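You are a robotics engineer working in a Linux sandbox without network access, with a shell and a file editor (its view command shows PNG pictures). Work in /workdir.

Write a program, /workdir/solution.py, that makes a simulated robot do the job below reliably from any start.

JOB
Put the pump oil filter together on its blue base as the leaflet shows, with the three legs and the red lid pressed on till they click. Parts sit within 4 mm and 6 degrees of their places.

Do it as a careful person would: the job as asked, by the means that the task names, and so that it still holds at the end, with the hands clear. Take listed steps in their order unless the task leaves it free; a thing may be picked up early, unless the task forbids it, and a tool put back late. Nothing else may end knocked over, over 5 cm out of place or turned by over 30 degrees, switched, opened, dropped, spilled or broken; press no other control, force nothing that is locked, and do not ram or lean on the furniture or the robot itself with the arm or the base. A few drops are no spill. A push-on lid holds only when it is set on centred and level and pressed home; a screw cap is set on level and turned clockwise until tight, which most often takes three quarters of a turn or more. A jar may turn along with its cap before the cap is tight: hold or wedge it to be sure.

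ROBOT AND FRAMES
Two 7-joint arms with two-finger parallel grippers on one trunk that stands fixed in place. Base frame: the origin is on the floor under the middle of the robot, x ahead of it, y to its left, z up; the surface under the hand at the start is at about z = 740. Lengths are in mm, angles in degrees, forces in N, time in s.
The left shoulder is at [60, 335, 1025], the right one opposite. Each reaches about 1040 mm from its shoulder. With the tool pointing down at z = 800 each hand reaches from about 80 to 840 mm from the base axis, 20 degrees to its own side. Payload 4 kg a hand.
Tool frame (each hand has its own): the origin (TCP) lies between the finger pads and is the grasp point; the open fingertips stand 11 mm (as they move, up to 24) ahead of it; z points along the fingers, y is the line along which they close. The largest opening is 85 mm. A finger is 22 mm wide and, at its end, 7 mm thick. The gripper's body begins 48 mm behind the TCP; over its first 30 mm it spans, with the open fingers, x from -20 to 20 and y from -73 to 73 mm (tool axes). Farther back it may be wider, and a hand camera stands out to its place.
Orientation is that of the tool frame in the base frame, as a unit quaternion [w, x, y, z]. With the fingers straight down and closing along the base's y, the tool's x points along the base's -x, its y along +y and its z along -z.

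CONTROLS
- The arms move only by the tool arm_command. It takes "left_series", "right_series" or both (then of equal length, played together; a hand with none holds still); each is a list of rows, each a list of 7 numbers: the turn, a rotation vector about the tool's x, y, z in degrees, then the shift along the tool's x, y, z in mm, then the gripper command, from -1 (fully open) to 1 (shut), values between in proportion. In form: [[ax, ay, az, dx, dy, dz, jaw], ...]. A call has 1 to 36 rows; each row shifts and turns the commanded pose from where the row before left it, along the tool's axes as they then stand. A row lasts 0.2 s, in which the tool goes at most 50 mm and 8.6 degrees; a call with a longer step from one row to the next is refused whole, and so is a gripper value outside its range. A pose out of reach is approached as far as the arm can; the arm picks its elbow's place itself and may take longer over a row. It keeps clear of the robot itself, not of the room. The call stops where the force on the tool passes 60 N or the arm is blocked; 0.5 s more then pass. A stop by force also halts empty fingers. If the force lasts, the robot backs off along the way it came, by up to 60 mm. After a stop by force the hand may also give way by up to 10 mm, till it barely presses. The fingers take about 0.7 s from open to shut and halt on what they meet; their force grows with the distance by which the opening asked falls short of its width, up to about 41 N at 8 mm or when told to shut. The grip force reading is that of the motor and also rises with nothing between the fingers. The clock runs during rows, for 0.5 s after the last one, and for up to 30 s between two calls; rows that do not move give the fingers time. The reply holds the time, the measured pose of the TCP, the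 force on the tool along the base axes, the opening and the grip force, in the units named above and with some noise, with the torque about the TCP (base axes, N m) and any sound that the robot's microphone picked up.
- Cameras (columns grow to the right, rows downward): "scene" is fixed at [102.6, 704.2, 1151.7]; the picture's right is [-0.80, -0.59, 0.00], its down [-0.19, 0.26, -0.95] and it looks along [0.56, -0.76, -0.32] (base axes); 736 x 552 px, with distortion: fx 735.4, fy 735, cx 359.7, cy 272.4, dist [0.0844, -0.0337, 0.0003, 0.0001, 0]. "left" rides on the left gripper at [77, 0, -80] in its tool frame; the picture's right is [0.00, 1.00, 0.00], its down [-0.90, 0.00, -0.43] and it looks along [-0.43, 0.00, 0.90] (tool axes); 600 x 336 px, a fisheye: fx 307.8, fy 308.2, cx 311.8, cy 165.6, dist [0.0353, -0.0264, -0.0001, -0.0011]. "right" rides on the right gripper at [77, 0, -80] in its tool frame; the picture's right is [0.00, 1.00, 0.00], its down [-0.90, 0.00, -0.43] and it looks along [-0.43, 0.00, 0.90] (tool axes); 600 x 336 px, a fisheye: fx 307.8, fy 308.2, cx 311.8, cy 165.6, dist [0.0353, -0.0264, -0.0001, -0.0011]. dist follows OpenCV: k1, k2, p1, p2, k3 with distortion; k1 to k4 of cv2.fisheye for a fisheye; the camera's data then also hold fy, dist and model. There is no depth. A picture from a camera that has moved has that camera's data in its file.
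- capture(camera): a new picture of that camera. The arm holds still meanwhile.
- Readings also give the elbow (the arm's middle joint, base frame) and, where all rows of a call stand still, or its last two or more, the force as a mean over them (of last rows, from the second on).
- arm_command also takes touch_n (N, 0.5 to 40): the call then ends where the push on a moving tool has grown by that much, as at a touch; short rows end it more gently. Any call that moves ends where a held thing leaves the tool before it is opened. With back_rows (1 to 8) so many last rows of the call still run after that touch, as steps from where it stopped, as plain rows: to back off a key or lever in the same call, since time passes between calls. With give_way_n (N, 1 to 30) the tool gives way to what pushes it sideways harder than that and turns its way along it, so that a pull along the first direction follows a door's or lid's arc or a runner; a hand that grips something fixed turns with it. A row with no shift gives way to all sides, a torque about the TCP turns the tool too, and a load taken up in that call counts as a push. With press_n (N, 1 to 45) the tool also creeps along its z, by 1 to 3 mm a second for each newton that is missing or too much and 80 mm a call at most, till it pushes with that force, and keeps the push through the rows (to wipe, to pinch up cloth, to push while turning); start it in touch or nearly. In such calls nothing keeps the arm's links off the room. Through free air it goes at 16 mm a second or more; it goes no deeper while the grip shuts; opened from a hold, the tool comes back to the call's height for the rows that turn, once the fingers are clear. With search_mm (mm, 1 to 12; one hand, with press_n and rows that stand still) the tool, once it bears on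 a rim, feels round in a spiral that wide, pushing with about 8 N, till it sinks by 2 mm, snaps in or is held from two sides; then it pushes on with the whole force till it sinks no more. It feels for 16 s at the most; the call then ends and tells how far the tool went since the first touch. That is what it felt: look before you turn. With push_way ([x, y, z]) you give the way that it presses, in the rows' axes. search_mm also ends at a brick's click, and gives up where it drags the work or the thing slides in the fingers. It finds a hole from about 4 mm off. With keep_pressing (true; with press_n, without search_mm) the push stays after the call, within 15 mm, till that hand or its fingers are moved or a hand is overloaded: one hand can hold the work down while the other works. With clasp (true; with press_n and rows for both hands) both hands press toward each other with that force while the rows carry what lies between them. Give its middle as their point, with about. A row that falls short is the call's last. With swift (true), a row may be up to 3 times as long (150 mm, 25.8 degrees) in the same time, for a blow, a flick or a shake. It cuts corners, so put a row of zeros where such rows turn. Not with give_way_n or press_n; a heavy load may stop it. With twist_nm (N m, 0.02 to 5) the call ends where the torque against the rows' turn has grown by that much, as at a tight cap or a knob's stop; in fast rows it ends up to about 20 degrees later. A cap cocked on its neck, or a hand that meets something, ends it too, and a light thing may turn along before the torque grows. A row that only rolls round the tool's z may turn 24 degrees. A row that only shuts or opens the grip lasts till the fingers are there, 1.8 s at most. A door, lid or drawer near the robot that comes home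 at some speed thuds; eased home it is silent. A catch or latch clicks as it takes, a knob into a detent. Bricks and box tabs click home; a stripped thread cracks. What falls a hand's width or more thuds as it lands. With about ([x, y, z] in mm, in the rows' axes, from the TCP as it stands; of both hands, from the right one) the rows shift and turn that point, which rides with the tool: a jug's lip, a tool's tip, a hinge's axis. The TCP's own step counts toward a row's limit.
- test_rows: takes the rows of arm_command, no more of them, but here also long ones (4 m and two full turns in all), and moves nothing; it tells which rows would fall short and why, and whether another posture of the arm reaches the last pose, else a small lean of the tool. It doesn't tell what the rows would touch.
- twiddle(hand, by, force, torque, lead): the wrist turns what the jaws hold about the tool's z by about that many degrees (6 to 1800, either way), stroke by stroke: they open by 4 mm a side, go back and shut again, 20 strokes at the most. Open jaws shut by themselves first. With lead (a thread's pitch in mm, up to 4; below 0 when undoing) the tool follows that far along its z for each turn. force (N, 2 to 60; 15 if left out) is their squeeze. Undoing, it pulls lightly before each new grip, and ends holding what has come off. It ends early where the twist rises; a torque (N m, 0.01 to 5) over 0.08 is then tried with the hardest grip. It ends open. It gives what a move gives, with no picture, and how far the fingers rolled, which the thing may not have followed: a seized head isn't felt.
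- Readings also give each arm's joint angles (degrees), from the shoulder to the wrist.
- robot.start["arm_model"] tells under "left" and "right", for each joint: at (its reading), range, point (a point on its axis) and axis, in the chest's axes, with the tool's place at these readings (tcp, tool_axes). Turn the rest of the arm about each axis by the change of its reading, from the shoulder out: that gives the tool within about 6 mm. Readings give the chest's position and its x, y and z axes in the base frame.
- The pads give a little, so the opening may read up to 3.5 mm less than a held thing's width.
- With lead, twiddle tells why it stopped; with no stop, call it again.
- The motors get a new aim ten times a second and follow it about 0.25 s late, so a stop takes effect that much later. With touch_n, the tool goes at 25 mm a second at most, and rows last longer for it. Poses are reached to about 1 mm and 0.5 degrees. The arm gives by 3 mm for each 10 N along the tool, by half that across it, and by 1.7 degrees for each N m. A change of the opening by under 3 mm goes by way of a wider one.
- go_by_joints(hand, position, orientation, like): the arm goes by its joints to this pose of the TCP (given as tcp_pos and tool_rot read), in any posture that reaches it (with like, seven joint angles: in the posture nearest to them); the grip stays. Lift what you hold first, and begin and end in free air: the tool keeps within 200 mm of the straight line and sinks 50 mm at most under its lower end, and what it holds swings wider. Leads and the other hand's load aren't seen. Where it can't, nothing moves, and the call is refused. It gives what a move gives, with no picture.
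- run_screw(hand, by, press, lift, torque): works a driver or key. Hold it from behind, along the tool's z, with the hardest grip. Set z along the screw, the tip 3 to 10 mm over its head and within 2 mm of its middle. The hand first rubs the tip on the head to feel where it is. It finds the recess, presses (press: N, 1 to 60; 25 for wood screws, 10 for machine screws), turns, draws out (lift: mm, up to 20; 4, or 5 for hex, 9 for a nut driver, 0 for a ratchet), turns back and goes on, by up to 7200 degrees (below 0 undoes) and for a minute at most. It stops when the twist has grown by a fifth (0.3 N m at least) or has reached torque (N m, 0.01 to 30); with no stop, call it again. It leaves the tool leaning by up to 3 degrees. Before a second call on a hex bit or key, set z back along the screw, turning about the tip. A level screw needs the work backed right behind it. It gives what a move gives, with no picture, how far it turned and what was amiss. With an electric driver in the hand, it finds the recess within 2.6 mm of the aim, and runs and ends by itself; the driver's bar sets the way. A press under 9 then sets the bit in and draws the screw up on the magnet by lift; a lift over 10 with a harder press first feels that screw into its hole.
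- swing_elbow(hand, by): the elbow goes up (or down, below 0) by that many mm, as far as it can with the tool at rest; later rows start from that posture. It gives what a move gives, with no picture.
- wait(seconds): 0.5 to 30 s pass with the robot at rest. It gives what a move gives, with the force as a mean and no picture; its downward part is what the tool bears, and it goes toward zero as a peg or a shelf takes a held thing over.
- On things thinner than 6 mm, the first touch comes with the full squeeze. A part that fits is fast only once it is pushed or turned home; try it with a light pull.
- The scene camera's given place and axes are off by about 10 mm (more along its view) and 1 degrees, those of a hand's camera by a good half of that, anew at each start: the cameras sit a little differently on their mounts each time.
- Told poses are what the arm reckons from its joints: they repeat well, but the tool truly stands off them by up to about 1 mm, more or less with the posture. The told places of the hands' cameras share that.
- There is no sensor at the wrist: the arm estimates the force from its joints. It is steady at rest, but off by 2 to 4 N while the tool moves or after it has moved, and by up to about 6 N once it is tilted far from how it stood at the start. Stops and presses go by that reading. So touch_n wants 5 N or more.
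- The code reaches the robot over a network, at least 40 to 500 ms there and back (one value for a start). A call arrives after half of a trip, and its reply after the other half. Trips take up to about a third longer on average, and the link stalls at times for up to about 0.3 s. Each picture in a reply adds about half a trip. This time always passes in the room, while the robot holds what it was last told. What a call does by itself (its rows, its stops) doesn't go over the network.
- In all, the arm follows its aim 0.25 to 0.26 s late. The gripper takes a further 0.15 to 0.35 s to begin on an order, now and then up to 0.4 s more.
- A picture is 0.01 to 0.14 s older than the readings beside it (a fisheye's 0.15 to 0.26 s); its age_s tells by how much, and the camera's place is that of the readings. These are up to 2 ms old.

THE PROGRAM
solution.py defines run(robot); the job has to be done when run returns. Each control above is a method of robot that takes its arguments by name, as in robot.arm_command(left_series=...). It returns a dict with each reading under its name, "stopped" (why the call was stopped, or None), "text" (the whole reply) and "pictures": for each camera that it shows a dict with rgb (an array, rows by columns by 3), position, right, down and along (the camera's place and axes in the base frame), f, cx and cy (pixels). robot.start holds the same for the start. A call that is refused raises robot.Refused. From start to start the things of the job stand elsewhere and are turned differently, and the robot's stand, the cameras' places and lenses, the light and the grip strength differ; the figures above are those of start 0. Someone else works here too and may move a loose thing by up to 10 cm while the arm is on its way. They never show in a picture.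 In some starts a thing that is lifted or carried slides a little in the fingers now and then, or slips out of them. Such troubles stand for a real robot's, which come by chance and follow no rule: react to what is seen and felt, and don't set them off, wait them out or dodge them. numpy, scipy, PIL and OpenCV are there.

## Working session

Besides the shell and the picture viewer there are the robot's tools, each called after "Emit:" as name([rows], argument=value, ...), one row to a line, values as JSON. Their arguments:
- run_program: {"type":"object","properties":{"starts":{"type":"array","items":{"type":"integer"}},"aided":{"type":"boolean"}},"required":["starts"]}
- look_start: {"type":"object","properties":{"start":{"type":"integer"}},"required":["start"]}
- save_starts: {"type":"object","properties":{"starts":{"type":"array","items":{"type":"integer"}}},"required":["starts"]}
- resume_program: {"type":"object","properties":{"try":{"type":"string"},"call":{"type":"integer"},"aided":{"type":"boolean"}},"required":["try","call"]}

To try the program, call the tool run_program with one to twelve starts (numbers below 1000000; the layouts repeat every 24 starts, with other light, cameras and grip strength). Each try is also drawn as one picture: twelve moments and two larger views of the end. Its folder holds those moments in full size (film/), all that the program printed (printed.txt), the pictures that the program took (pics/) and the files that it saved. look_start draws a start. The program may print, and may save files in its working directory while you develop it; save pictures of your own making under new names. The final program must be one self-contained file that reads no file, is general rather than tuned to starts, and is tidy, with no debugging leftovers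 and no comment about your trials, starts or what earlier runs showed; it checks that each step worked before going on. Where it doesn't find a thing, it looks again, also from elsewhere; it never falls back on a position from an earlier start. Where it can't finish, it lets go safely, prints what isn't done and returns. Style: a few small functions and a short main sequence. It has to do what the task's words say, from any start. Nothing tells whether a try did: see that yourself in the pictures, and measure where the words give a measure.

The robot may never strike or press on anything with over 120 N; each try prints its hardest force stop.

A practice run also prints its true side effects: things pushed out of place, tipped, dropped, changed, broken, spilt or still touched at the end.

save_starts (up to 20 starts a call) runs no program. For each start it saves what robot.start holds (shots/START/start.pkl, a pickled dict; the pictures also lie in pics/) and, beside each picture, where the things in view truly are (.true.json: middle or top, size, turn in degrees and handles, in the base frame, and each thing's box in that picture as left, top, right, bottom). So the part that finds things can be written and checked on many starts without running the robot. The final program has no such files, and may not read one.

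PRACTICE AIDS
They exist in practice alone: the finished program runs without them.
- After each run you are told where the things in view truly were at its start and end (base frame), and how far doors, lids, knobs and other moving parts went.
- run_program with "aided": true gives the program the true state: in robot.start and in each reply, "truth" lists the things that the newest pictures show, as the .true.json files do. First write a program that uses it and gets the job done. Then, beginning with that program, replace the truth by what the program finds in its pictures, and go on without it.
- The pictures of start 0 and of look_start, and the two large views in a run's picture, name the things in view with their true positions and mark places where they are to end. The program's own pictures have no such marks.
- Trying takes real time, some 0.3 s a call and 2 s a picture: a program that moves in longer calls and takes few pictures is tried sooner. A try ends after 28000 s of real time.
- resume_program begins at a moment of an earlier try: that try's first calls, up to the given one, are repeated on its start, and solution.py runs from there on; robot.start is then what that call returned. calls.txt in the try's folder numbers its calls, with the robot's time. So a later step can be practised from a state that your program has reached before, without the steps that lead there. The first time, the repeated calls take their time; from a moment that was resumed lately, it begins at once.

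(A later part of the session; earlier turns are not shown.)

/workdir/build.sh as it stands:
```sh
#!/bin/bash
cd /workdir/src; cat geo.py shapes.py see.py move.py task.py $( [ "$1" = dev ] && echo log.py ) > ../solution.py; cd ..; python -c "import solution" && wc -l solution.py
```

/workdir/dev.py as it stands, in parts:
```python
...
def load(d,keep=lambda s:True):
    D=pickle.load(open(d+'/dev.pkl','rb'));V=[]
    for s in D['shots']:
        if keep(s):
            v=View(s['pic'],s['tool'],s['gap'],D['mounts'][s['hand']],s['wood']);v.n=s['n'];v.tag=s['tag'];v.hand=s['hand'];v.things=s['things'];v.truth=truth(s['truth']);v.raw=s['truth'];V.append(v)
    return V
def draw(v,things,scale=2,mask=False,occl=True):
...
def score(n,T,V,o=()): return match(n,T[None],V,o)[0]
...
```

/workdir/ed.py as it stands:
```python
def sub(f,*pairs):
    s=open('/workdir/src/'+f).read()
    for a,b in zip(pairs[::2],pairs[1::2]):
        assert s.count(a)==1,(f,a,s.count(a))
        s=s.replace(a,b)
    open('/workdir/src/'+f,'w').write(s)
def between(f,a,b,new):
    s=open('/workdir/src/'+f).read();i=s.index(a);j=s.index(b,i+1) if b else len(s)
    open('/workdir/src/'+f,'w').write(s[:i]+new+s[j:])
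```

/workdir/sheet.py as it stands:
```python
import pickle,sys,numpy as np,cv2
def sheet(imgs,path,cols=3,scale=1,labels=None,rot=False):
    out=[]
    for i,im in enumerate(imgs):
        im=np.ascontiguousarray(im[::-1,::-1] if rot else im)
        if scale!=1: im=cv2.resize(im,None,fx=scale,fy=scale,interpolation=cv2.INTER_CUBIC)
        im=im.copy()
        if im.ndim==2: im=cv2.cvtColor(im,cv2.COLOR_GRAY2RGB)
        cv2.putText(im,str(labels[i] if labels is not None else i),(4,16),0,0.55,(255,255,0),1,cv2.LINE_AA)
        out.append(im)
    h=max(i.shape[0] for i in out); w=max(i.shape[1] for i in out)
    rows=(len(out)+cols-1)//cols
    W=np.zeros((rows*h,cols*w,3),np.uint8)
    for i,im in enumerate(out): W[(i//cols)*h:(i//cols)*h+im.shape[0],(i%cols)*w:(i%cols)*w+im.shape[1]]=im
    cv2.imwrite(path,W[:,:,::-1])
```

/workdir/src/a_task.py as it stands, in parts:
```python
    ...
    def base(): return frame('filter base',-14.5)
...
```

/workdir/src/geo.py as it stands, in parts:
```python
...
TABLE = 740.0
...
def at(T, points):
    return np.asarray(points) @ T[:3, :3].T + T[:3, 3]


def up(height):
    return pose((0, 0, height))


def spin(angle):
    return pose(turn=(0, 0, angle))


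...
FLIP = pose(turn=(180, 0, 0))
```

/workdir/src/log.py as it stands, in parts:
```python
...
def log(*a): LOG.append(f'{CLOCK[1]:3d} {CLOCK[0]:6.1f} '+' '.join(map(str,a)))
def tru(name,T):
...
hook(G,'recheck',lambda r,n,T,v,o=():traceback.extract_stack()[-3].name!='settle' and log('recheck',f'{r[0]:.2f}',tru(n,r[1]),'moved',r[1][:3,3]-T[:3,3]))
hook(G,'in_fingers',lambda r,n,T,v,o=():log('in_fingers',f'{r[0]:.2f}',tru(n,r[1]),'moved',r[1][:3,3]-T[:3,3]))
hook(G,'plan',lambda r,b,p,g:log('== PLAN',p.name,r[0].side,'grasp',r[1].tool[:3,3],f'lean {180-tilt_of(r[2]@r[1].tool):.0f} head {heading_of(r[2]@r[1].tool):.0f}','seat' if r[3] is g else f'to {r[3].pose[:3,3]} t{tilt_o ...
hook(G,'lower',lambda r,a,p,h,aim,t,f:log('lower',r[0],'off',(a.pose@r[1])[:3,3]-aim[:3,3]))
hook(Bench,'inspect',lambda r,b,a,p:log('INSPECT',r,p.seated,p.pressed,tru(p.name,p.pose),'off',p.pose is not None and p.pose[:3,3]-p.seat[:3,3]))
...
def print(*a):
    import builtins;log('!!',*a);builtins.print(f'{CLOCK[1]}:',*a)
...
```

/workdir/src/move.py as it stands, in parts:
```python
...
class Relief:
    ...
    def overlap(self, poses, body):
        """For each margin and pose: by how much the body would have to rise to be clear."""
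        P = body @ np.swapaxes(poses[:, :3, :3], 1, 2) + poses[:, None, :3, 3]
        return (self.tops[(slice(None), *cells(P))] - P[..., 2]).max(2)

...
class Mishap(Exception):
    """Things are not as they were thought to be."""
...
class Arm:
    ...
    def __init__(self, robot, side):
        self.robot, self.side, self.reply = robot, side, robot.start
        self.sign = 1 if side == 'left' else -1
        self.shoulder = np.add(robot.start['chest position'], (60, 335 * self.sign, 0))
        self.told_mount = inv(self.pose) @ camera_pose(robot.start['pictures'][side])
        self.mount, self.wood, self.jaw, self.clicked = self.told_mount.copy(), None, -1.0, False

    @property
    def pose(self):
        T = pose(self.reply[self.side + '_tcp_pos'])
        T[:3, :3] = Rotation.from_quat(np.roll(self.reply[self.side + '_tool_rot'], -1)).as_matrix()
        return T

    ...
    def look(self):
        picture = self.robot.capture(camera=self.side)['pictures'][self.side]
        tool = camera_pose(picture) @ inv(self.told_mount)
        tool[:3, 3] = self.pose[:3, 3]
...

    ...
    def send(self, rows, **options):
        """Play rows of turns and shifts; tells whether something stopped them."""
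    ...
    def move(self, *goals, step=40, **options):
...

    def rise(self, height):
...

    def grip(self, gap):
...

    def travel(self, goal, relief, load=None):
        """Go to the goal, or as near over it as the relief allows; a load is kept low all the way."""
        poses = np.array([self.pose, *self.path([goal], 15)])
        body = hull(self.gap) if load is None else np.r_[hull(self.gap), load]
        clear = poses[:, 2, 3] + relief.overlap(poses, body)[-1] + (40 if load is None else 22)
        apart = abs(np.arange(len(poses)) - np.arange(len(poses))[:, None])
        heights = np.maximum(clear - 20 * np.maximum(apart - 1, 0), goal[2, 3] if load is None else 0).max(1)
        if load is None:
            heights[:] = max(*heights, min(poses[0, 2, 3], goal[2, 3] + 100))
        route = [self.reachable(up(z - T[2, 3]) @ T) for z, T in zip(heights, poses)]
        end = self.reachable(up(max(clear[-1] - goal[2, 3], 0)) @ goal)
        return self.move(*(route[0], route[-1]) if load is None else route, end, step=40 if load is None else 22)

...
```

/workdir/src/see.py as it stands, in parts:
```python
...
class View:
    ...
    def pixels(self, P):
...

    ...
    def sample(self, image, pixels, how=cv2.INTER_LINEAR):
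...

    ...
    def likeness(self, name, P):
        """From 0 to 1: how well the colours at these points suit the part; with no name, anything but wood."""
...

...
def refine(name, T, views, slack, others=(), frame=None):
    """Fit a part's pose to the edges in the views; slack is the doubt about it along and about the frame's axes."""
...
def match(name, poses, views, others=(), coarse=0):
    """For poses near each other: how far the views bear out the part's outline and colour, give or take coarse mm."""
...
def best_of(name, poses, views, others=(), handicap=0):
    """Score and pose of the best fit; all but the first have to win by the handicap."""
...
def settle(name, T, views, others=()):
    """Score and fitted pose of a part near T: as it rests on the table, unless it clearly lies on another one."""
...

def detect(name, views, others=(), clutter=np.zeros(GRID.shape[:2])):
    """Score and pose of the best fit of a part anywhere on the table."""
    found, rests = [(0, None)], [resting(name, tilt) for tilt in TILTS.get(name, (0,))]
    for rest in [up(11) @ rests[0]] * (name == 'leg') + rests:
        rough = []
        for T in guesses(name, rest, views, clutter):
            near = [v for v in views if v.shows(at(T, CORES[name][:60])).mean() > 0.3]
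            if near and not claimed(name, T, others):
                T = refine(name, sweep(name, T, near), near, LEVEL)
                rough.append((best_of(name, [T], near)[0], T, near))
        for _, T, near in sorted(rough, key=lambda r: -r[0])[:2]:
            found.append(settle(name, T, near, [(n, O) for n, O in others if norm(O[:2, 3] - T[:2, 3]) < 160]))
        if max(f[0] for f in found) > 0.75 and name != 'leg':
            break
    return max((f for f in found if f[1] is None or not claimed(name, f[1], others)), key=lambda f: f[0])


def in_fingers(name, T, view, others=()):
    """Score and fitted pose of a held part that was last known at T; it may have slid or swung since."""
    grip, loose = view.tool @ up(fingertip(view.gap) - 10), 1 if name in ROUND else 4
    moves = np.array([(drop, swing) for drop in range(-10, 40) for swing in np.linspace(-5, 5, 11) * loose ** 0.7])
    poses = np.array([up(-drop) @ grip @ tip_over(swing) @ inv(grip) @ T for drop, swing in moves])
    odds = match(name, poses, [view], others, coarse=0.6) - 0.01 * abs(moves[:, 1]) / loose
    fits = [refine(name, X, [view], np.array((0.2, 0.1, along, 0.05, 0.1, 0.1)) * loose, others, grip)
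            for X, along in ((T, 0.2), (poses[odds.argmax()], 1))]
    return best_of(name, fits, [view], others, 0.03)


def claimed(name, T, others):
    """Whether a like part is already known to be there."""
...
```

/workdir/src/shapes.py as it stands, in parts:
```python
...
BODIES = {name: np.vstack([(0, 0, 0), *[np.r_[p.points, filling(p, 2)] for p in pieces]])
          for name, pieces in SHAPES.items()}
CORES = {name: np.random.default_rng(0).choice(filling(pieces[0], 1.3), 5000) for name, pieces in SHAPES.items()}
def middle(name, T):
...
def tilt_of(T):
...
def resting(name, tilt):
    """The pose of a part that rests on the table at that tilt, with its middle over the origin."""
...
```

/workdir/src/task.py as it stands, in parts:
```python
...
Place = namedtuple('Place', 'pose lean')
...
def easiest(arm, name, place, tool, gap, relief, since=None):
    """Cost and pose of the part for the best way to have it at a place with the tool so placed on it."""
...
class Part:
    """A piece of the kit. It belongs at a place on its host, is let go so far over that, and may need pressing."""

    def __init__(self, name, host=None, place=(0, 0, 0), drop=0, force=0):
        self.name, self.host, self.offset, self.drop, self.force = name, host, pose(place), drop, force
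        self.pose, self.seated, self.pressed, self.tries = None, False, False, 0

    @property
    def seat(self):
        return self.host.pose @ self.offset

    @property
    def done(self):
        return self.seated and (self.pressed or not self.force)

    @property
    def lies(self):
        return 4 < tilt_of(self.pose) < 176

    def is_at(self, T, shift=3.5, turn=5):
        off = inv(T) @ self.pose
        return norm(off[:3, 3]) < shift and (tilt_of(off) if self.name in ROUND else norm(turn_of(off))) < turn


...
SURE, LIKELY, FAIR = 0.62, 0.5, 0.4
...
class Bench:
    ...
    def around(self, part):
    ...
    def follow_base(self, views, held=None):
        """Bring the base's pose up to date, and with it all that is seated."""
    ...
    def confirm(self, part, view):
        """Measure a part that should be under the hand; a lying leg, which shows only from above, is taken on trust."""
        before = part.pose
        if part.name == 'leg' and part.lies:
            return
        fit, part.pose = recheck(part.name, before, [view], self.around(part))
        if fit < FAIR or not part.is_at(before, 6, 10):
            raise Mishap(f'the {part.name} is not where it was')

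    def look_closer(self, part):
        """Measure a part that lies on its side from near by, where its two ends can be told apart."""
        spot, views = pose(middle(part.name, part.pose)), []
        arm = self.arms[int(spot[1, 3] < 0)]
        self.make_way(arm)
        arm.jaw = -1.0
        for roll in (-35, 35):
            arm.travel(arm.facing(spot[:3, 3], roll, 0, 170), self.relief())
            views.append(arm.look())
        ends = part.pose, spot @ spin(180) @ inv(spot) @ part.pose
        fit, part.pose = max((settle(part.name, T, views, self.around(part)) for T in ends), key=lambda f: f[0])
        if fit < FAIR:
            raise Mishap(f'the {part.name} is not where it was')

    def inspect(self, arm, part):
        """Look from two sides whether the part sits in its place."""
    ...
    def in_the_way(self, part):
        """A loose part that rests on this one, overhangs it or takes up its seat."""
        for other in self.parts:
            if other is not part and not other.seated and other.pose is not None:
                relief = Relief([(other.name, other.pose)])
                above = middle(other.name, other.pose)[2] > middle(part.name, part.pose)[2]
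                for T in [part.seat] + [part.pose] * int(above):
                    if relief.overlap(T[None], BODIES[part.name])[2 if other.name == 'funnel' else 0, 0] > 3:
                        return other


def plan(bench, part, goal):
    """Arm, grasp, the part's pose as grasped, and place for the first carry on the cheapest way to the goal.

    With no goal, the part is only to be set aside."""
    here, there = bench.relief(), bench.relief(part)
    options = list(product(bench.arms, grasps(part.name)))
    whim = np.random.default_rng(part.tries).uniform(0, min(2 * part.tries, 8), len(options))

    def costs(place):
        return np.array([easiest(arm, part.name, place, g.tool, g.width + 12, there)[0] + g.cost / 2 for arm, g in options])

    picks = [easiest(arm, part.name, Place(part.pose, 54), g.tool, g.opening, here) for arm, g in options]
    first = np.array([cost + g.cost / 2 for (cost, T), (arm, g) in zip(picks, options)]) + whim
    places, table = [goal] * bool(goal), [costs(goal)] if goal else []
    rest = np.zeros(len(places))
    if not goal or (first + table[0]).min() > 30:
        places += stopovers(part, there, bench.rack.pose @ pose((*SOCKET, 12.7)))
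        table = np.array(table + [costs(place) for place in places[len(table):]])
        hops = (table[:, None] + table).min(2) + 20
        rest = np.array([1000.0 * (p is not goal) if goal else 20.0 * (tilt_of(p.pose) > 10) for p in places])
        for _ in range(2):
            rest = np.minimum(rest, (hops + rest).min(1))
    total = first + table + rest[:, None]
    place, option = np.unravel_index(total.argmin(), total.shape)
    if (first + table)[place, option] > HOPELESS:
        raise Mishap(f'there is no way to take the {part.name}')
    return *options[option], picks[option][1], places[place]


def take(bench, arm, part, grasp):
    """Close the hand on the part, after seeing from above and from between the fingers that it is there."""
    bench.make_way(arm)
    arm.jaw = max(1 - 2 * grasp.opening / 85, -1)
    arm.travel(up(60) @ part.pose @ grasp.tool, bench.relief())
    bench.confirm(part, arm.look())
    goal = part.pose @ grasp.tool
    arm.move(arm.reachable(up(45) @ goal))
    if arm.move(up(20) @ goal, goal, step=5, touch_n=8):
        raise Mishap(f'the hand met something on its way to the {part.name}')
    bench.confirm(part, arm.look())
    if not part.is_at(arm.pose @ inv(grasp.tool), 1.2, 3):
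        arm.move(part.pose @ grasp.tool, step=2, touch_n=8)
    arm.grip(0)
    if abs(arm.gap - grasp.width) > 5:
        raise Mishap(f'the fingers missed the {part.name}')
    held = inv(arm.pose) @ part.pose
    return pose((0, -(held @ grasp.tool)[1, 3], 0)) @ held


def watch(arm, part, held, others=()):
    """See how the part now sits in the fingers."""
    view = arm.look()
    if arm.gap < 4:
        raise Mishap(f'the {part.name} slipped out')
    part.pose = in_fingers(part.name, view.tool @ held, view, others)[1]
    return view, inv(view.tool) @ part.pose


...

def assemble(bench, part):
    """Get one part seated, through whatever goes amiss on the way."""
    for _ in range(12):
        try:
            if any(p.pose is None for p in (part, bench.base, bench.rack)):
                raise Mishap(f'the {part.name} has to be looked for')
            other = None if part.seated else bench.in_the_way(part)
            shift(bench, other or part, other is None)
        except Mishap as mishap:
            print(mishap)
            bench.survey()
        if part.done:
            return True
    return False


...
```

View /workdir/tmp/a.png

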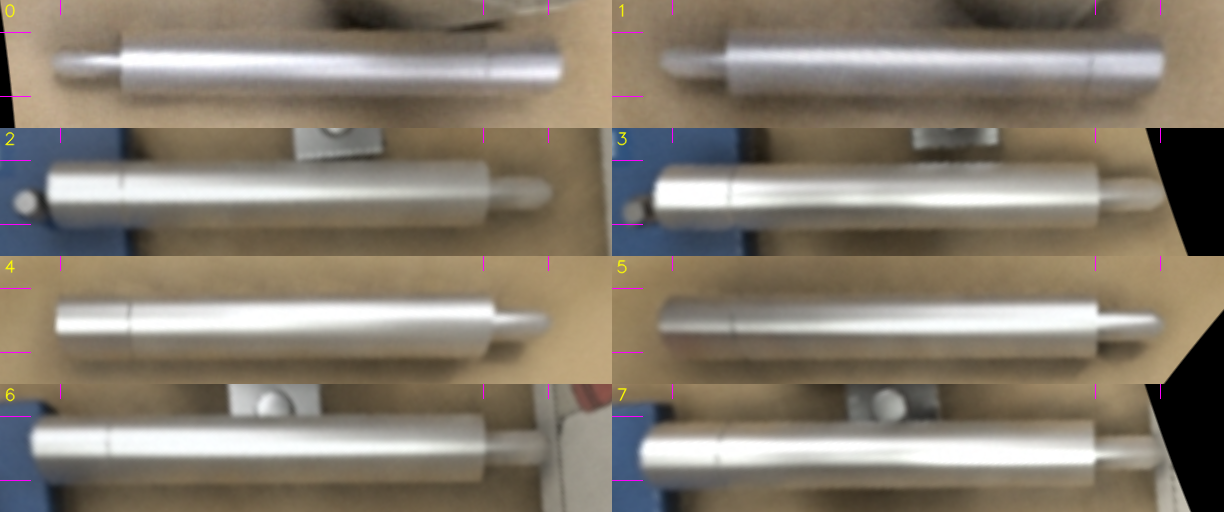

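```bash
cd /workdir && export OMP_NUM_THREADS=1 && cat > t15.py <<'E'
from dev import *
cases=pickle.load(open('tmp/legs.pkl','rb'))
def narrowing(T,views,wt=(0.2,1,1),h=5):
    across=np.cross(T[:3,2],(0,0,1))
    z,w=np.meshgrid(np.add.outer((8,28,94,114),(-3,0,3)).ravel(),(-6,-5,-4,4,5,6),indexing='ij')
    P=T[:3,3]+(0,0,h)+z[...,None]*T[:3,2]+w[...,None]*across
    out=[]
    for v in views:
        foot,low,high,top=v.sample(v.colour,v.pixels(P)).reshape(4,3,6,3).mean(1)*wt
        out.append((norm(top-high,axis=1).mean(),norm(foot-low,axis=1).mean()))
    return np.array(out)
for (d,vs,T,t),right in zip(cases,(0,1,1,1)):
    spot=pose(middle('leg',T));o=[(n,X) for n,X in vs[0].things if not(n=='leg' and tilt_of(X)>10) and norm(X[:2,3]-T[:2,3])<160]
    for X in (T,spot@spin(180)@inv(spot)@T):
        f,X=settle('leg',X,vs,o)
        print(d,right,round(f,2),[np.round(narrowing(X,vs,wt).mean(0),3).tolist() for wt in ((0,1,1),(0.2,1,1),(1,1,1))])
    right=1-right
E
python t15.py
```

```text
runs/014_start12 0 0.57 [[0.025, 0.116], [0.04, 0.127], [0.14, 0.275]]
runs/014_start12 0 0.6 [[0.143, 0.053], [0.147, 0.057], [0.221, 0.103]]
runs/014_start17 1 0.64 [[0.115, 0.089], [0.12, 0.093], [0.197, 0.124]]
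runs/014_start17 1 0.59 [[0.109, 0.081], [0.116, 0.084], [0.185, 0.114]]
runs/014_start17 1 0.66 [[0.156, 0.035], [0.159, 0.037], [0.199, 0.064]]
runs/014_start17 1 0.54 [[0.167, 0.01], [0.171, 0.013], [0.24, 0.043]]
runs/014_start17 1 0.6 [[0.123, 0.036], [0.138, 0.038], [0.328, 0.073]]
runs/014_start17 1 0.63 [[0.101, 0.084], [0.103, 0.094], [0.138, 0.221]]
```

```bash
cd /workdir && export OMP_NUM_THREADS=1 && cat > t15.py <<'E'
from dev import *
cases=pickle.load(open('tmp/legs.pkl','rb'))
def cover(T,views,nm):
    P=at(T,CORES['leg'])
    return np.mean([v.likeness(nm,P).mean() for v in views])
def cover2(T,views,nm):
    z,w=np.mgrid[1:122:2,-6:6.1:1]; keep=abs(w)<np.where(z<106,6.1,2.1)
    P=T[:3,3]+(0,0,3)+z[keep][:,None]*T[:3,2]+w[keep][:,None]*np.cross(T[:3,2],(0,0,1))
    return np.mean([v.likeness(nm,P).mean() for v in views])
for (d,vs,T,t),right in zip(cases,(1,0,0,0)):
    spot=pose(middle('leg',T));o=[(n,X) for n,X in vs[0].things if not(n=='leg' and tilt_of(X)>10) and norm(X[:2,3]-T[:2,3])<160]
    ends=[settle('leg',X,vs,o) for X in (T,spot@spin(180)@inv(spot)@T)]
    for k,(f,X) in enumerate(ends):
      for fn in (cover,cover2):
        out=[]
        for nm in ('leg',None):
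            res=[]
            for Y in (X,X@up(122)@FLIP):
                c=[fn(Y@up(s),vs,nm) for s in range(-24,25,2)];b=Y@up(-24+2*np.argmax(c))
                res.append((max(c),(at(b,(0,0,61))-t['centre'])@Y[:3,2]))
            if k!=right: res=res[::-1]
            out.append(f'{nm}: margin {res[0][0]-res[1][0]:.3f} of {res[0][0]:.2f} err {res[0][1]:.1f}')
        print(d,k,fn.__name__,out)
E
python t15.py
```

```text
runs/014_start12 0 cover ['leg: margin 0.011 of 0.73 err -0.0', 'None: margin 0.014 of 0.89 err -0.0']
runs/014_start12 0 cover2 ['leg: margin 0.027 of 0.75 err -0.0', 'None: margin 0.033 of 0.92 err -0.0']
runs/014_start12 1 cover ['leg: margin 0.015 of 0.74 err -0.1', 'None: margin 0.014 of 0.90 err 1.9']
runs/014_start12 1 cover2 ['leg: margin 0.040 of 0.77 err -0.1', 'None: margin 0.040 of 0.94 err -0.1']
runs/014_start17 0 cover ['leg: margin 0.016 of 0.70 err 1.4', 'None: margin 0.002 of 0.99 err -22.6']
runs/014_start17 0 cover2 ['leg: margin 0.028 of 0.71 err -0.6', 'None: margin 0.002 of 1.00 err -24.6']
runs/014_start17 1 cover ['leg: margin 0.000 of 0.68 err 0.3', 'None: margin 0.002 of 0.99 err -37.7']
runs/014_start17 1 cover2 ['leg: margin 0.007 of 0.69 err -1.7', 'None: margin 0.001 of 1.00 err -37.7']
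runs/014_start17 0 cover ['leg: margin 0.007 of 0.63 err 1.6', 'None: margin 0.016 of 0.95 err 1.6']
runs/014_start17 0 cover2 ['leg: margin 0.022 of 0.65 err -0.4', 'None: margin 0.032 of 0.96 err -0.4']
runs/014_start17 1 cover ['leg: margin 0.007 of 0.63 err 0.3', 'None: margin 0.016 of 0.95 err 0.3']
runs/014_start17 1 cover2 ['leg: margin 0.023 of 0.65 err 0.3', 'None: margin 0.033 of 0.96 err 0.3']
runs/014_start17 0 cover ['leg: margin 0.006 of 0.64 err 20.3', 'None: margin 0.005 of 0.98 err -27.7']
runs/014_start17 0 cover2 ['leg: margin 0.015 of 0.67 err 0.3', 'None: margin 0.001 of 0.99 err -27.7']
runs/014_start17 1 cover ['leg: margin 0.001 of 0.63 err 16.7', 'None: margin 0.005 of 0.98 err -31.3']
runs/014_start17 1 cover2 ['leg: margin 0.013 of 0.67 err 0.7', 'None: margin 0.001 of 0.99 err -31.3']
```

```bash
cd /workdir && cat > e.py <<'E'
from ed import *
sub('see.py',
'''    return max((f for f in found if f[1] is None or not claimed(name, f[1], others)), key=lambda f: f[0])
''','''    return likeliest([(fit, T) for fit, T in found if not claimed(name, T, others)])
''',
'''    found, rests = [(0, None)], [resting''','''    found, rests = [], [resting''',
'''        if max(f[0] for f in found) > 0.75 and name != 'leg':
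''','''        if likeliest(found)[0] > 0.75 and name != 'leg':
''',
'''def detect(name''','''def likeliest(fits):
    """The best of some scores and poses; a part on its head hides edges that it shows upright, so it has to win clearly."""
    return max(fits, key=lambda f: f[0] - 0.12 * (tilt_of(f[1]) > 150), default=(0, None))


def align_leg(T, views):
    """A lying leg, slid along itself or turned end for end till its shank and its thin peg cover its colour best."""
    z, w = np.mgrid[1:122:2, -6:7]
    z, w = (c[abs(w) < np.where(z < 106, 7, 3), None] for c in (z, w))

    def cover(X):
        return sum(v.likeness('leg', X[:3, 3] + (0, 0, 3) + z * X[:3, 2] + w * np.cross(X[:3, 2], (0, 0, 1))).sum() for v in views)

    return max((X @ up(shift) for X in (T, T @ up(122) @ FLIP) for shift in range(-24, 25, 2)), key=cover)


def detect(name''',
'''def in_fingers(name, T, view, others=()):''','''def in_fingers(name, T, view):''',
'''    odds = match(name, poses, [view], others, coarse=0.6)''','''    odds = match(name, poses, [view], coarse=0.6)''',
'''* loose, others, grip)''','''* loose, frame=grip)''',
'''    return best_of(name, fits, [view], others, 0.03)


def claimed''','''    return best_of(name, fits, [view], handicap=0.03)


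def claimed''')
sub('move.py','(40 if load is None else 22)','(40 if load is None else 32)',
'''self.jaw, self.clicked = self.told_mount.copy(), None, -1.0, False
''','''self.jaw = self.told_mount.copy(), None, -1.0
        self.held, self.width, self.clicked = None, 0, False
''')
sub('task.py',
'''    @property
    def lies(self):
        return 4 < tilt_of(self.pose) < 176
''','''    @property
    def stands(self):
        return tilt_of(self.pose) < 4
''',
'''part.name == 'leg' and part.lies:
            return''','''part.name == 'leg' and not part.stands:
            return''',
'''"""Measure a part that lies on its side from near by, where its two ends can be told apart."""''',
'''"""Measure a part that is not upright from near by, where its two ends can be told apart."""''',
'''        ends = part.pose, spot @ spin(180) @ inv(spot) @ part.pose
        fit, part.pose = max((settle(part.name, T, views, self.around(part)) for T in ends), key=lambda f: f[0])
        if fit < FAIR:
            raise Mishap(f'the {part.name} is not where it was')
''','''        ends = part.pose, spot @ spin(180) @ inv(spot) @ part.pose, up(-spot[2, 3]) @ spot @ resting(part.name, 0)
        fit, part.pose = likeliest([settle(part.name, T, views, self.around(part)) for T in ends])
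        if fit < FAIR:
            raise Mishap(f'the {part.name} is not where it was')
        if part.name == 'leg' and not part.stands:
            part.pose = align_leg(part.pose, views)
''',
'''            if other is not part and not other.seated and other.pose is not None:
''','''            if other is not part and not other.seated and other.pose is not None and other.tries < 3:
''',
'''                    if relief.overlap(T[None], BODIES[part.name])[2 if other.name == 'funnel' else 0, 0] > 3:
''','''                    body = BODIES[part.name][at(T, BODIES[part.name])[:, 2] > TABLE - 1]
                    if relief.overlap(T[None], body)[2 if other.name == 'funnel' else 0, 0] > 3:
''',
'''    held = inv(arm.pose) @ part.pose
    return pose((0, -(held @ grasp.tool)[1, 3], 0)) @ held
''','''    held = inv(arm.pose) @ part.pose
    arm.held, arm.width, arm.clicked = pose((0, -(held @ grasp.tool)[1, 3], 0)) @ held, arm.gap, False
''')
between('task.py','def watch(','def assemble(','''def watch(arm, part):
    """See how the part now sits in the fingers; a leg only mirrors them, so its slide is left to the touch."""
    view = arm.look()
    if arm.gap < arm.width - 5:
        raise Mishap(f'the {part.name} slipped out')
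    part.pose = view.tool @ arm.held
    if part.name != 'leg':
        part.pose = in_fingers(part.name, part.pose, view)[1]
        arm.held = inv(view.tool) @ part.pose
    return view


def bring(bench, arm, part, where):
    """Carry the part to just over the place that where() gives, checking both by eye; returns the aim.

    There is no aim if the base has gone."""
    for turn in range(6):
        relief = bench.relief(part)
        aim = easiest(arm, part.name, where(), inv(arm.held), arm.gap + 12, relief, arm.pose)[1]
        off = at(arm.pose @ arm.held, BODIES[part.name][::20]) - at(aim, BODIES[part.name][::20])
        if turn and abs(off[:, :2]).max() < 2.5:
            break
        arm.travel(aim @ inv(arm.held), relief, at(arm.held, BODIES[part.name][::7]))
        view = watch(arm, part)
        if norm(aim[:2, 3] - bench.base.pose[:2, 3]) < 70:
            if not bench.follow_base([view], part):
                return None
            if part.host is not bench.base and part.host.seated:
                part.host.pose = refine(part.host.name, part.host.pose, [view], (0.2, 0.2, 0.01, 0.01, 0.01, 0.01), bench.around(part.host))
    return aim


def lower(arm, part, aim, touch, feel):
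    """Lower the part to the aim, or with touch till it bears; tells whether it got there."""
    def short():
        return (arm.pose @ arm.held - aim)[2, 3]

    goal, on_table = aim @ inv(arm.held), at(aim, BODIES[part.name])[:, 2].min() < TABLE + 1
    arm.move(up(short() - 3) @ goal, step=5)
    arm.move(up(-20 * touch) @ goal, step=3, touch_n=8)
    for last in (False, True):
        if short() > 2.5 and not arm.clicked:
            watch(arm, part)
        if arm.clicked or short() < (33 if on_table else 6 if part.force else 3):
            return True
        if last or not (feel or part.name == 'leg'):
            return False
        arm.send([[0] * 6] * 3, press_n=part.force or 10, search_mm=4, push_way=[float(c) for c in -arm.pose[2, :3]])


def put(bench, arm, part, where, touch=True):
    """Get the held part to the place that where() gives; tells whether that worked."""
    for attempt in range(3):
        aim = bring(bench, arm, part, where)
        if aim is None:
            break
        if lower(arm, part, aim, touch, attempt > 0):
            part.pose = aim
            return True
    return False


def shift(bench, part, to_seat):
    """Carry a part once: to its seat, or else to a place on the way there or out of the way."""
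    def seat():
        return Place(up(part.drop) @ part.seat, 34)

    part.tries += 1
    if not part.stands and not part.seated:
        bench.look_closer(part)
    goal = seat() if to_seat else None
    arm, grasp, part.pose, place = plan(bench, part, goal)
    start, home = Place(part.pose, 54), place is goal
    try:
        take(bench, arm, part, grasp)
        if not (part.seated or put(bench, arm, part, seat if home else lambda: place, not (home and part.drop))):
            put(bench, arm, part, lambda: start)
            raise Mishap(f'the {part.name} did not go into its place')
        if home and part.force:
            if not arm.clicked:
                arm.move(up(-20) @ arm.pose, step=2, touch_n=part.force)
            part.pressed = arm.clicked or part.seated
    finally:
        arm.grip(max(grasp.width + 12, arm.gap))
        arm.rise(70)
        if home and norm((arm.pose @ inv(grasp.tool) - part.seat)[:2, 3]) < 40:
            bench.inspect(arm, part)


''')
sub('task.py','min(2 * part.tries, 8)','min(2 * part.tries - 2, 8)')
sub('log.py','lambda r,n,T,v,o=():log(\'in_fingers\'','lambda r,n,T,v:log(\'in_fingers\'',
"lambda r,a,p,h,aim,t,f:log('lower',r[0],'off',(a.pose@r[1])[:3,3]-aim[:3,3]))","lambda r,a,p,aim,t,f:log('lower',r,'off',(a.pose@a.held)[:3,3]-aim[:3,3],tru(p.name,aim)))")
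E
python e.py && ./build.sh dev && grep -h "lower" runs/014*/log.txt | grep -v "put.lower" | awk '{print $4}' | sort | uniq -c; grep -h "put.lower.*touch_n" runs/014*/log.txt | grep -v "STOP" | wc -l;  grep -H "INSPECT" runs/014*/log.txt | grep -v "None True" ; grep -H "INSPECT None True False \(leg\|lid\)" runs/01[34]*/log.txt; grep -h -A1 "put.lower.*touch_n" runs/014_start{9,15}/log.txt | sed -E 's/ +/ /g; s/q \[.*\] //' | cut -c1-150
```

```text
1161 solution.py
      5 False
    143 True
60
runs/014_start12/log.txt:120  289.1 INSPECT None False False None off False
runs/014_start17/log.txt: 98  227.5 INSPECT None False False None off False
runs/014_start17/log.txt:175  392.4 INSPECT None False False None off False
runs/014_start5/log.txt: 49  140.4 INSPECT None False False None off False
 44 132.7 l put.lower 12 {'touch_n': 8} [ 662.2 -132. 825.8] F [0.2 0.1 5.8] gap 54.5 
 44 132.7 lower True off [ 0.3 -0.5 0.3]
--
 59 161.3 l put.lower 16 {'touch_n': 8} [ 718.1 -144.3 841.6] F [0.6 1.8 1.8] gap 15.9 STOP touch snap
 59 161.3 lower True off [-0.4 0.3 0.2]
--
 76 191.4 l put.lower 16 {'touch_n': 8} [654.1 -70.4 856.3] F [-0.7 -0.9 0.4] gap 15.9 STOP touch 
 77 191.4 in_fingers 0.79 leg@[657.2 -73.3 769.6] t0.1 ERR[-1.8 -0.2 2.6] t2 moved [ 0.1 -0.1 -0.2]
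--
 81 198.3 l put.lower 16 {'touch_n': 8} [654.3 -69.7 855.8] F [-0.7 0.3 0.7] gap 15.9 STOP touch 
 82 198.3 in_fingers 0.80 leg@[656.5 -71.9 769.8] t1.0 ERR[-1.8 -0.5 3.8] t1 moved [-1. 0.7 0.8]
--
101 235.0 l put.lower 16 {'touch_n': 8} [ 609.4 -167.3 840.7] F [0.3 1.2 1. ] gap 15.9 STOP touch snap
101 235.0 lower True off [-0.4 0.5 0. ]
--
116 260.8 l put.lower 17 {'touch_n': 8} [728.8 130. 813.7] F [1. 0.3 2.2] gap 54.5 STOP touch 
116 260.8 lower True off [ 0.1 -0.6 0.5]
--
130 292.7 r put.lower 16 {'touch_n': 8} [659.7 -85.5 882.7] F [-0.6 -0.5 7.2] gap 26.4 
130 292.7 lower True off [-0.1 -0.5 -0.4]
--
145 322.3 r put.lower 17 {'touch_n': 8} [ 667.7 -131.9 921.1] F [-0.6 -0.7 0.5] gap 53.2 STOP touch 
145 322.3 lower True off [-0.2 1. 0.6]
--
161 352.7 r put.lower 9 {'touch_n': 8} [ 665.3 -133.7 954.8] F [ 0.2 -2.2 0.4] gap 43.2 
161 352.7 lower True off [ 0.1 -0.3 -1.1]
--
176 382.8 r put.lower 20 {'touch_n': 8} [ 664. -131.4 957.3] F [-1.3 0.4 -0.3] gap 42.8 
176 382.8 lower True off [-0.4 0.1 0.3]
--
191 410.4 r put.lower 9 {'touch_n': 8} [ 664.6 -132. 957.1] F [-0.1 -1.2 0. ] gap 44.4 
191 410.4 lower True off [-0.7 0.3 0.8]
--
206 439.8 r put.lower 14 {'touch_n': 8} [ 668.1 -131.5 942.9] F [-2.3 -0.5 6.5] gap 59.2 
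206 439.8 lower True off [-0.2 -0.1 -0.2]
--
223 475.7 r put.lower 17 {'touch_n': 8} [ 660.9 -136. 992.5] F [-0.3 -1.5 -0.2] gap 54.8 STOP touch 
223 475.7 lower True off [-0. 0.4 -0.4]
--
 45 129.1 l put.lower 12 {'touch_n': 8} [688.1 -57. 825.5] F [-1.9 0.6 7.2] gap 54.8 
 45 129.1 lower True off [ 0.7 -0.7 0.4]
--
 60 157.7 l put.lower 16 {'touch_n': 8} [737. -85.8 841.3] F [-0.1 -1.7 -0.8] gap 16.0 STOP touch snap
 60 157.7 lower True off [-0.2 -0.5 0.5]
--
 75 183.4 l put.lower 16 {'touch_n': 8} [687.6 0.3 840.8] F [-3.9 -1.9 4.5] gap 16.0 snap
 75 183.4 lower True off [-0.5 -0. 0.1]
--
 91 212.4 l put.lower 16 {'touch_n': 8} [631.2 -86.8 840.4] F [-0.1 -0.8 0.6] gap 16.0 STOP touch snap
 91 212.4 lower True off [ 0.2 -0.2 -0. ]
--
106 240.2 l put.lower 17 {'touch_n': 8} [729.6 131.8 815.1] F [-0.7 -3.2 1. ] gap 55.5 STOP touch 
106 240.2 lower True off [ 0.4 -0.5 1.2]
--
120 275.6 r put.lower 17 {'touch_n': 8} [730.8 -79.5 883.8] F [-1.7 -1.5 5.4] gap 28.0 
120 275.6 lower True off [-0.4 -0.3 -0.9]
--
135 303.3 r put.lower 17 {'touch_n': 8} [687.6 -59.7 922.8] F [-0.1 0.1 1.7] gap 52.8 STOP touch 
135 303.3 lower True off [0.8 1.3 0.7]
--
151 333.3 r put.lower 9 {'touch_n': 8} [689.7 -60.6 956.8] F [ 1.7 2.3 -0.2] gap 44.5 
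151 333.3 lower True off [-0. 0.3 0.1]
--
167 361.4 r put.lower 21 {'touch_n': 8} [686.8 -63.6 958.6] F [ 2.2 -1. -0.7] gap 44.0 
167 361.4 lower True off [-0. 0.5 0.6]
--
183 392.0 r put.lower 9 {'touch_n': 8} [687.5 -61.2 955.9] F [ 1.2 0.2 -0.5] gap 44.5 
183 392.0 lower True off [-0.3 -0.5 0. ]
--
198 420.8 r put.lower 14 {'touch_n': 8} [688.9 -60.4 943.7] F [0.8 0.5 6.8] gap 59.5 
198 420.8 lower True off [ 0.2 -0.4 -0. ]
--
226 471.4 l put.lower 17 {'touch_n': 8} [688.2 -58.7 991.7] F [-1.1 -1.1 3.2] gap 56.0 
226 471.4 lower True off [ 0.1 -0.1 -0. ]
```

```bash
cd /workdir && export OMP_NUM_THREADS=1 && ./L 014_start2 30 45 | head -20; cat > t16.py <<'E'
from dev import *
import dev
V=load('runs/014_start2',lambda s:s['n']<=32)
print([ (v.n,v.tag) for v in V])
ov=[v for v in V if 'overview' in v.tag]
tr=[T for v in ov for n,T,t in v.truth if n=='beaker'][0]
print(tr[:3,3])
o=settle
def settle(*a):
    r=o(*a);print('settle',round(r[0],2),r[1][:3,3],tilt_of(r[1]));return r
dev.settle=settle
print(detect('beaker',ov))
ims=[draw(v,[('beaker',tr)],1) for v in ov[:3]]+[v.picture['rgb'] for v in ov[:3]]
print([round(score('beaker',tr,[v]),2) for v in ov])
sheet(ims,'tmp/a.png',3)
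E
python t16.py
```

```text
32 MOUNT True [ 66.8 6.2 -74.4] [-0.26, -0.12, 0.3]
32 detect 0.84 base@[645.3 28.6 740. ] t0.0 ERR[-0.4 -1.7 0. ] t0
32 detect 0.66 rack@[731.9 284. 740. ] t0.0
32 detect 0.69 beaker@[584.8 363.5 818.3] t180.0 ERR[ 1.8 -0.5 0. ] t0
32 detect 0.61 leg@[732. 329.7 751. ] t0.0 ERR[ 1. -0.3 -1. ] t0
32 detect 0.77 bracket@[545.8 227. 740. ] t0.0 ERR[ 0.7 -1.4 -0. ] t0
32 detect 0.80 cup@[ 432.9 -257. 740. ] t0.0 ERR[ 0.9 -0. 0. ] t0
32 detect 0.82 strainer@[ 714.3 -126.8 740. ] t0.0 ERR[0.2 0.2 0. ] t0
32 detect 0.73 cartridge@[ 501.5 -131.9 740. ] t0.0 ERR[ 0.5 -0.9 0. ] t0
32 detect 0.86 spreader@[383.7 73.4 740. ] t0.0 ERR[-0.3 -1.6 0. ] t0
32 detect 0.78 lid@[ 791.1 -212.7 740. ] t0.0 ERR[0.1 0.3 0. ] t0
32 detect 0.83 funnel@[506.3 155.9 740. ] t0.0 ERR[-0.7 -1.1 -0. ] t0
32 == PLAN beaker left grasp [-13.8 0. 45.3] lean 44 head -56 to [397. 302.6 767.7] t90
39 recheck 0.61 beaker@[580.7 365.9 818.3] t180.0 ERR[-2.3 1.9 0. ] t0 moved [-3.1 3.2 0. ]
43 in_fingers 0.58 beaker@[397.4 303.5 789.9] t90.3 ERR[ 1. -0.6 1.7] t90 moved [0.1 0.2 0.1]
45 lower True off [ 0.5 0. -4.1]
[(4, ['overview', 'look_from']), (6, ['overview', 'look_from']), (8, ['overview', 'look_from']), (10, ['calibrate', 'look_from']), (12, ['calibrate', 'look_from']), (14, ['calibrate', 'look_from']), (16, ['calibrate', 'look_from']), (20, ['overview', 'look_from']), (22, ['overview', 'look_from']), (24, ['overview', 'look_from']), (26, ['calibrate', 'look_from']), (28, ['calibrate', 'look_from']), (30, ['calibrate', 'look_from']), (32, ['calibrate', 'look_from'])]
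[583. 364. 740.]
settle 0.67 [584.81 363.86 740.  ] 0.00043696978998124437
settle 0.33 [ 821.86 -528.48  740.  ] 2.1782897185437572e-05
settle 0.45 [ 883.15 -467.11  767.7 ] 89.99998360858929
settle 0.42 [ 730.19 -527.88  767.7 ] 90.00018490512159
settle 0.69 [584.76 363.51 818.3 ] 179.99909563665324
settle 0.64 [584.69 363.51 818.3 ] 179.99908520107772
(np.float64(0.6658385075833306), array([[  0.92,   0.4 ,  -0.  , 584.81],
       [ -0.4 ,   0.92,  -0.  , 363.86],
       [  0.  ,   0.  ,   1.  , 740.  ],
       [  0.  ,   0.  ,   0.  ,   1.  ]]))
[np.float64(0.74), np.float64(0.68), np.float64(0.39), np.float64(0.53), np.float64(0.39), np.float64(0.39)]
```

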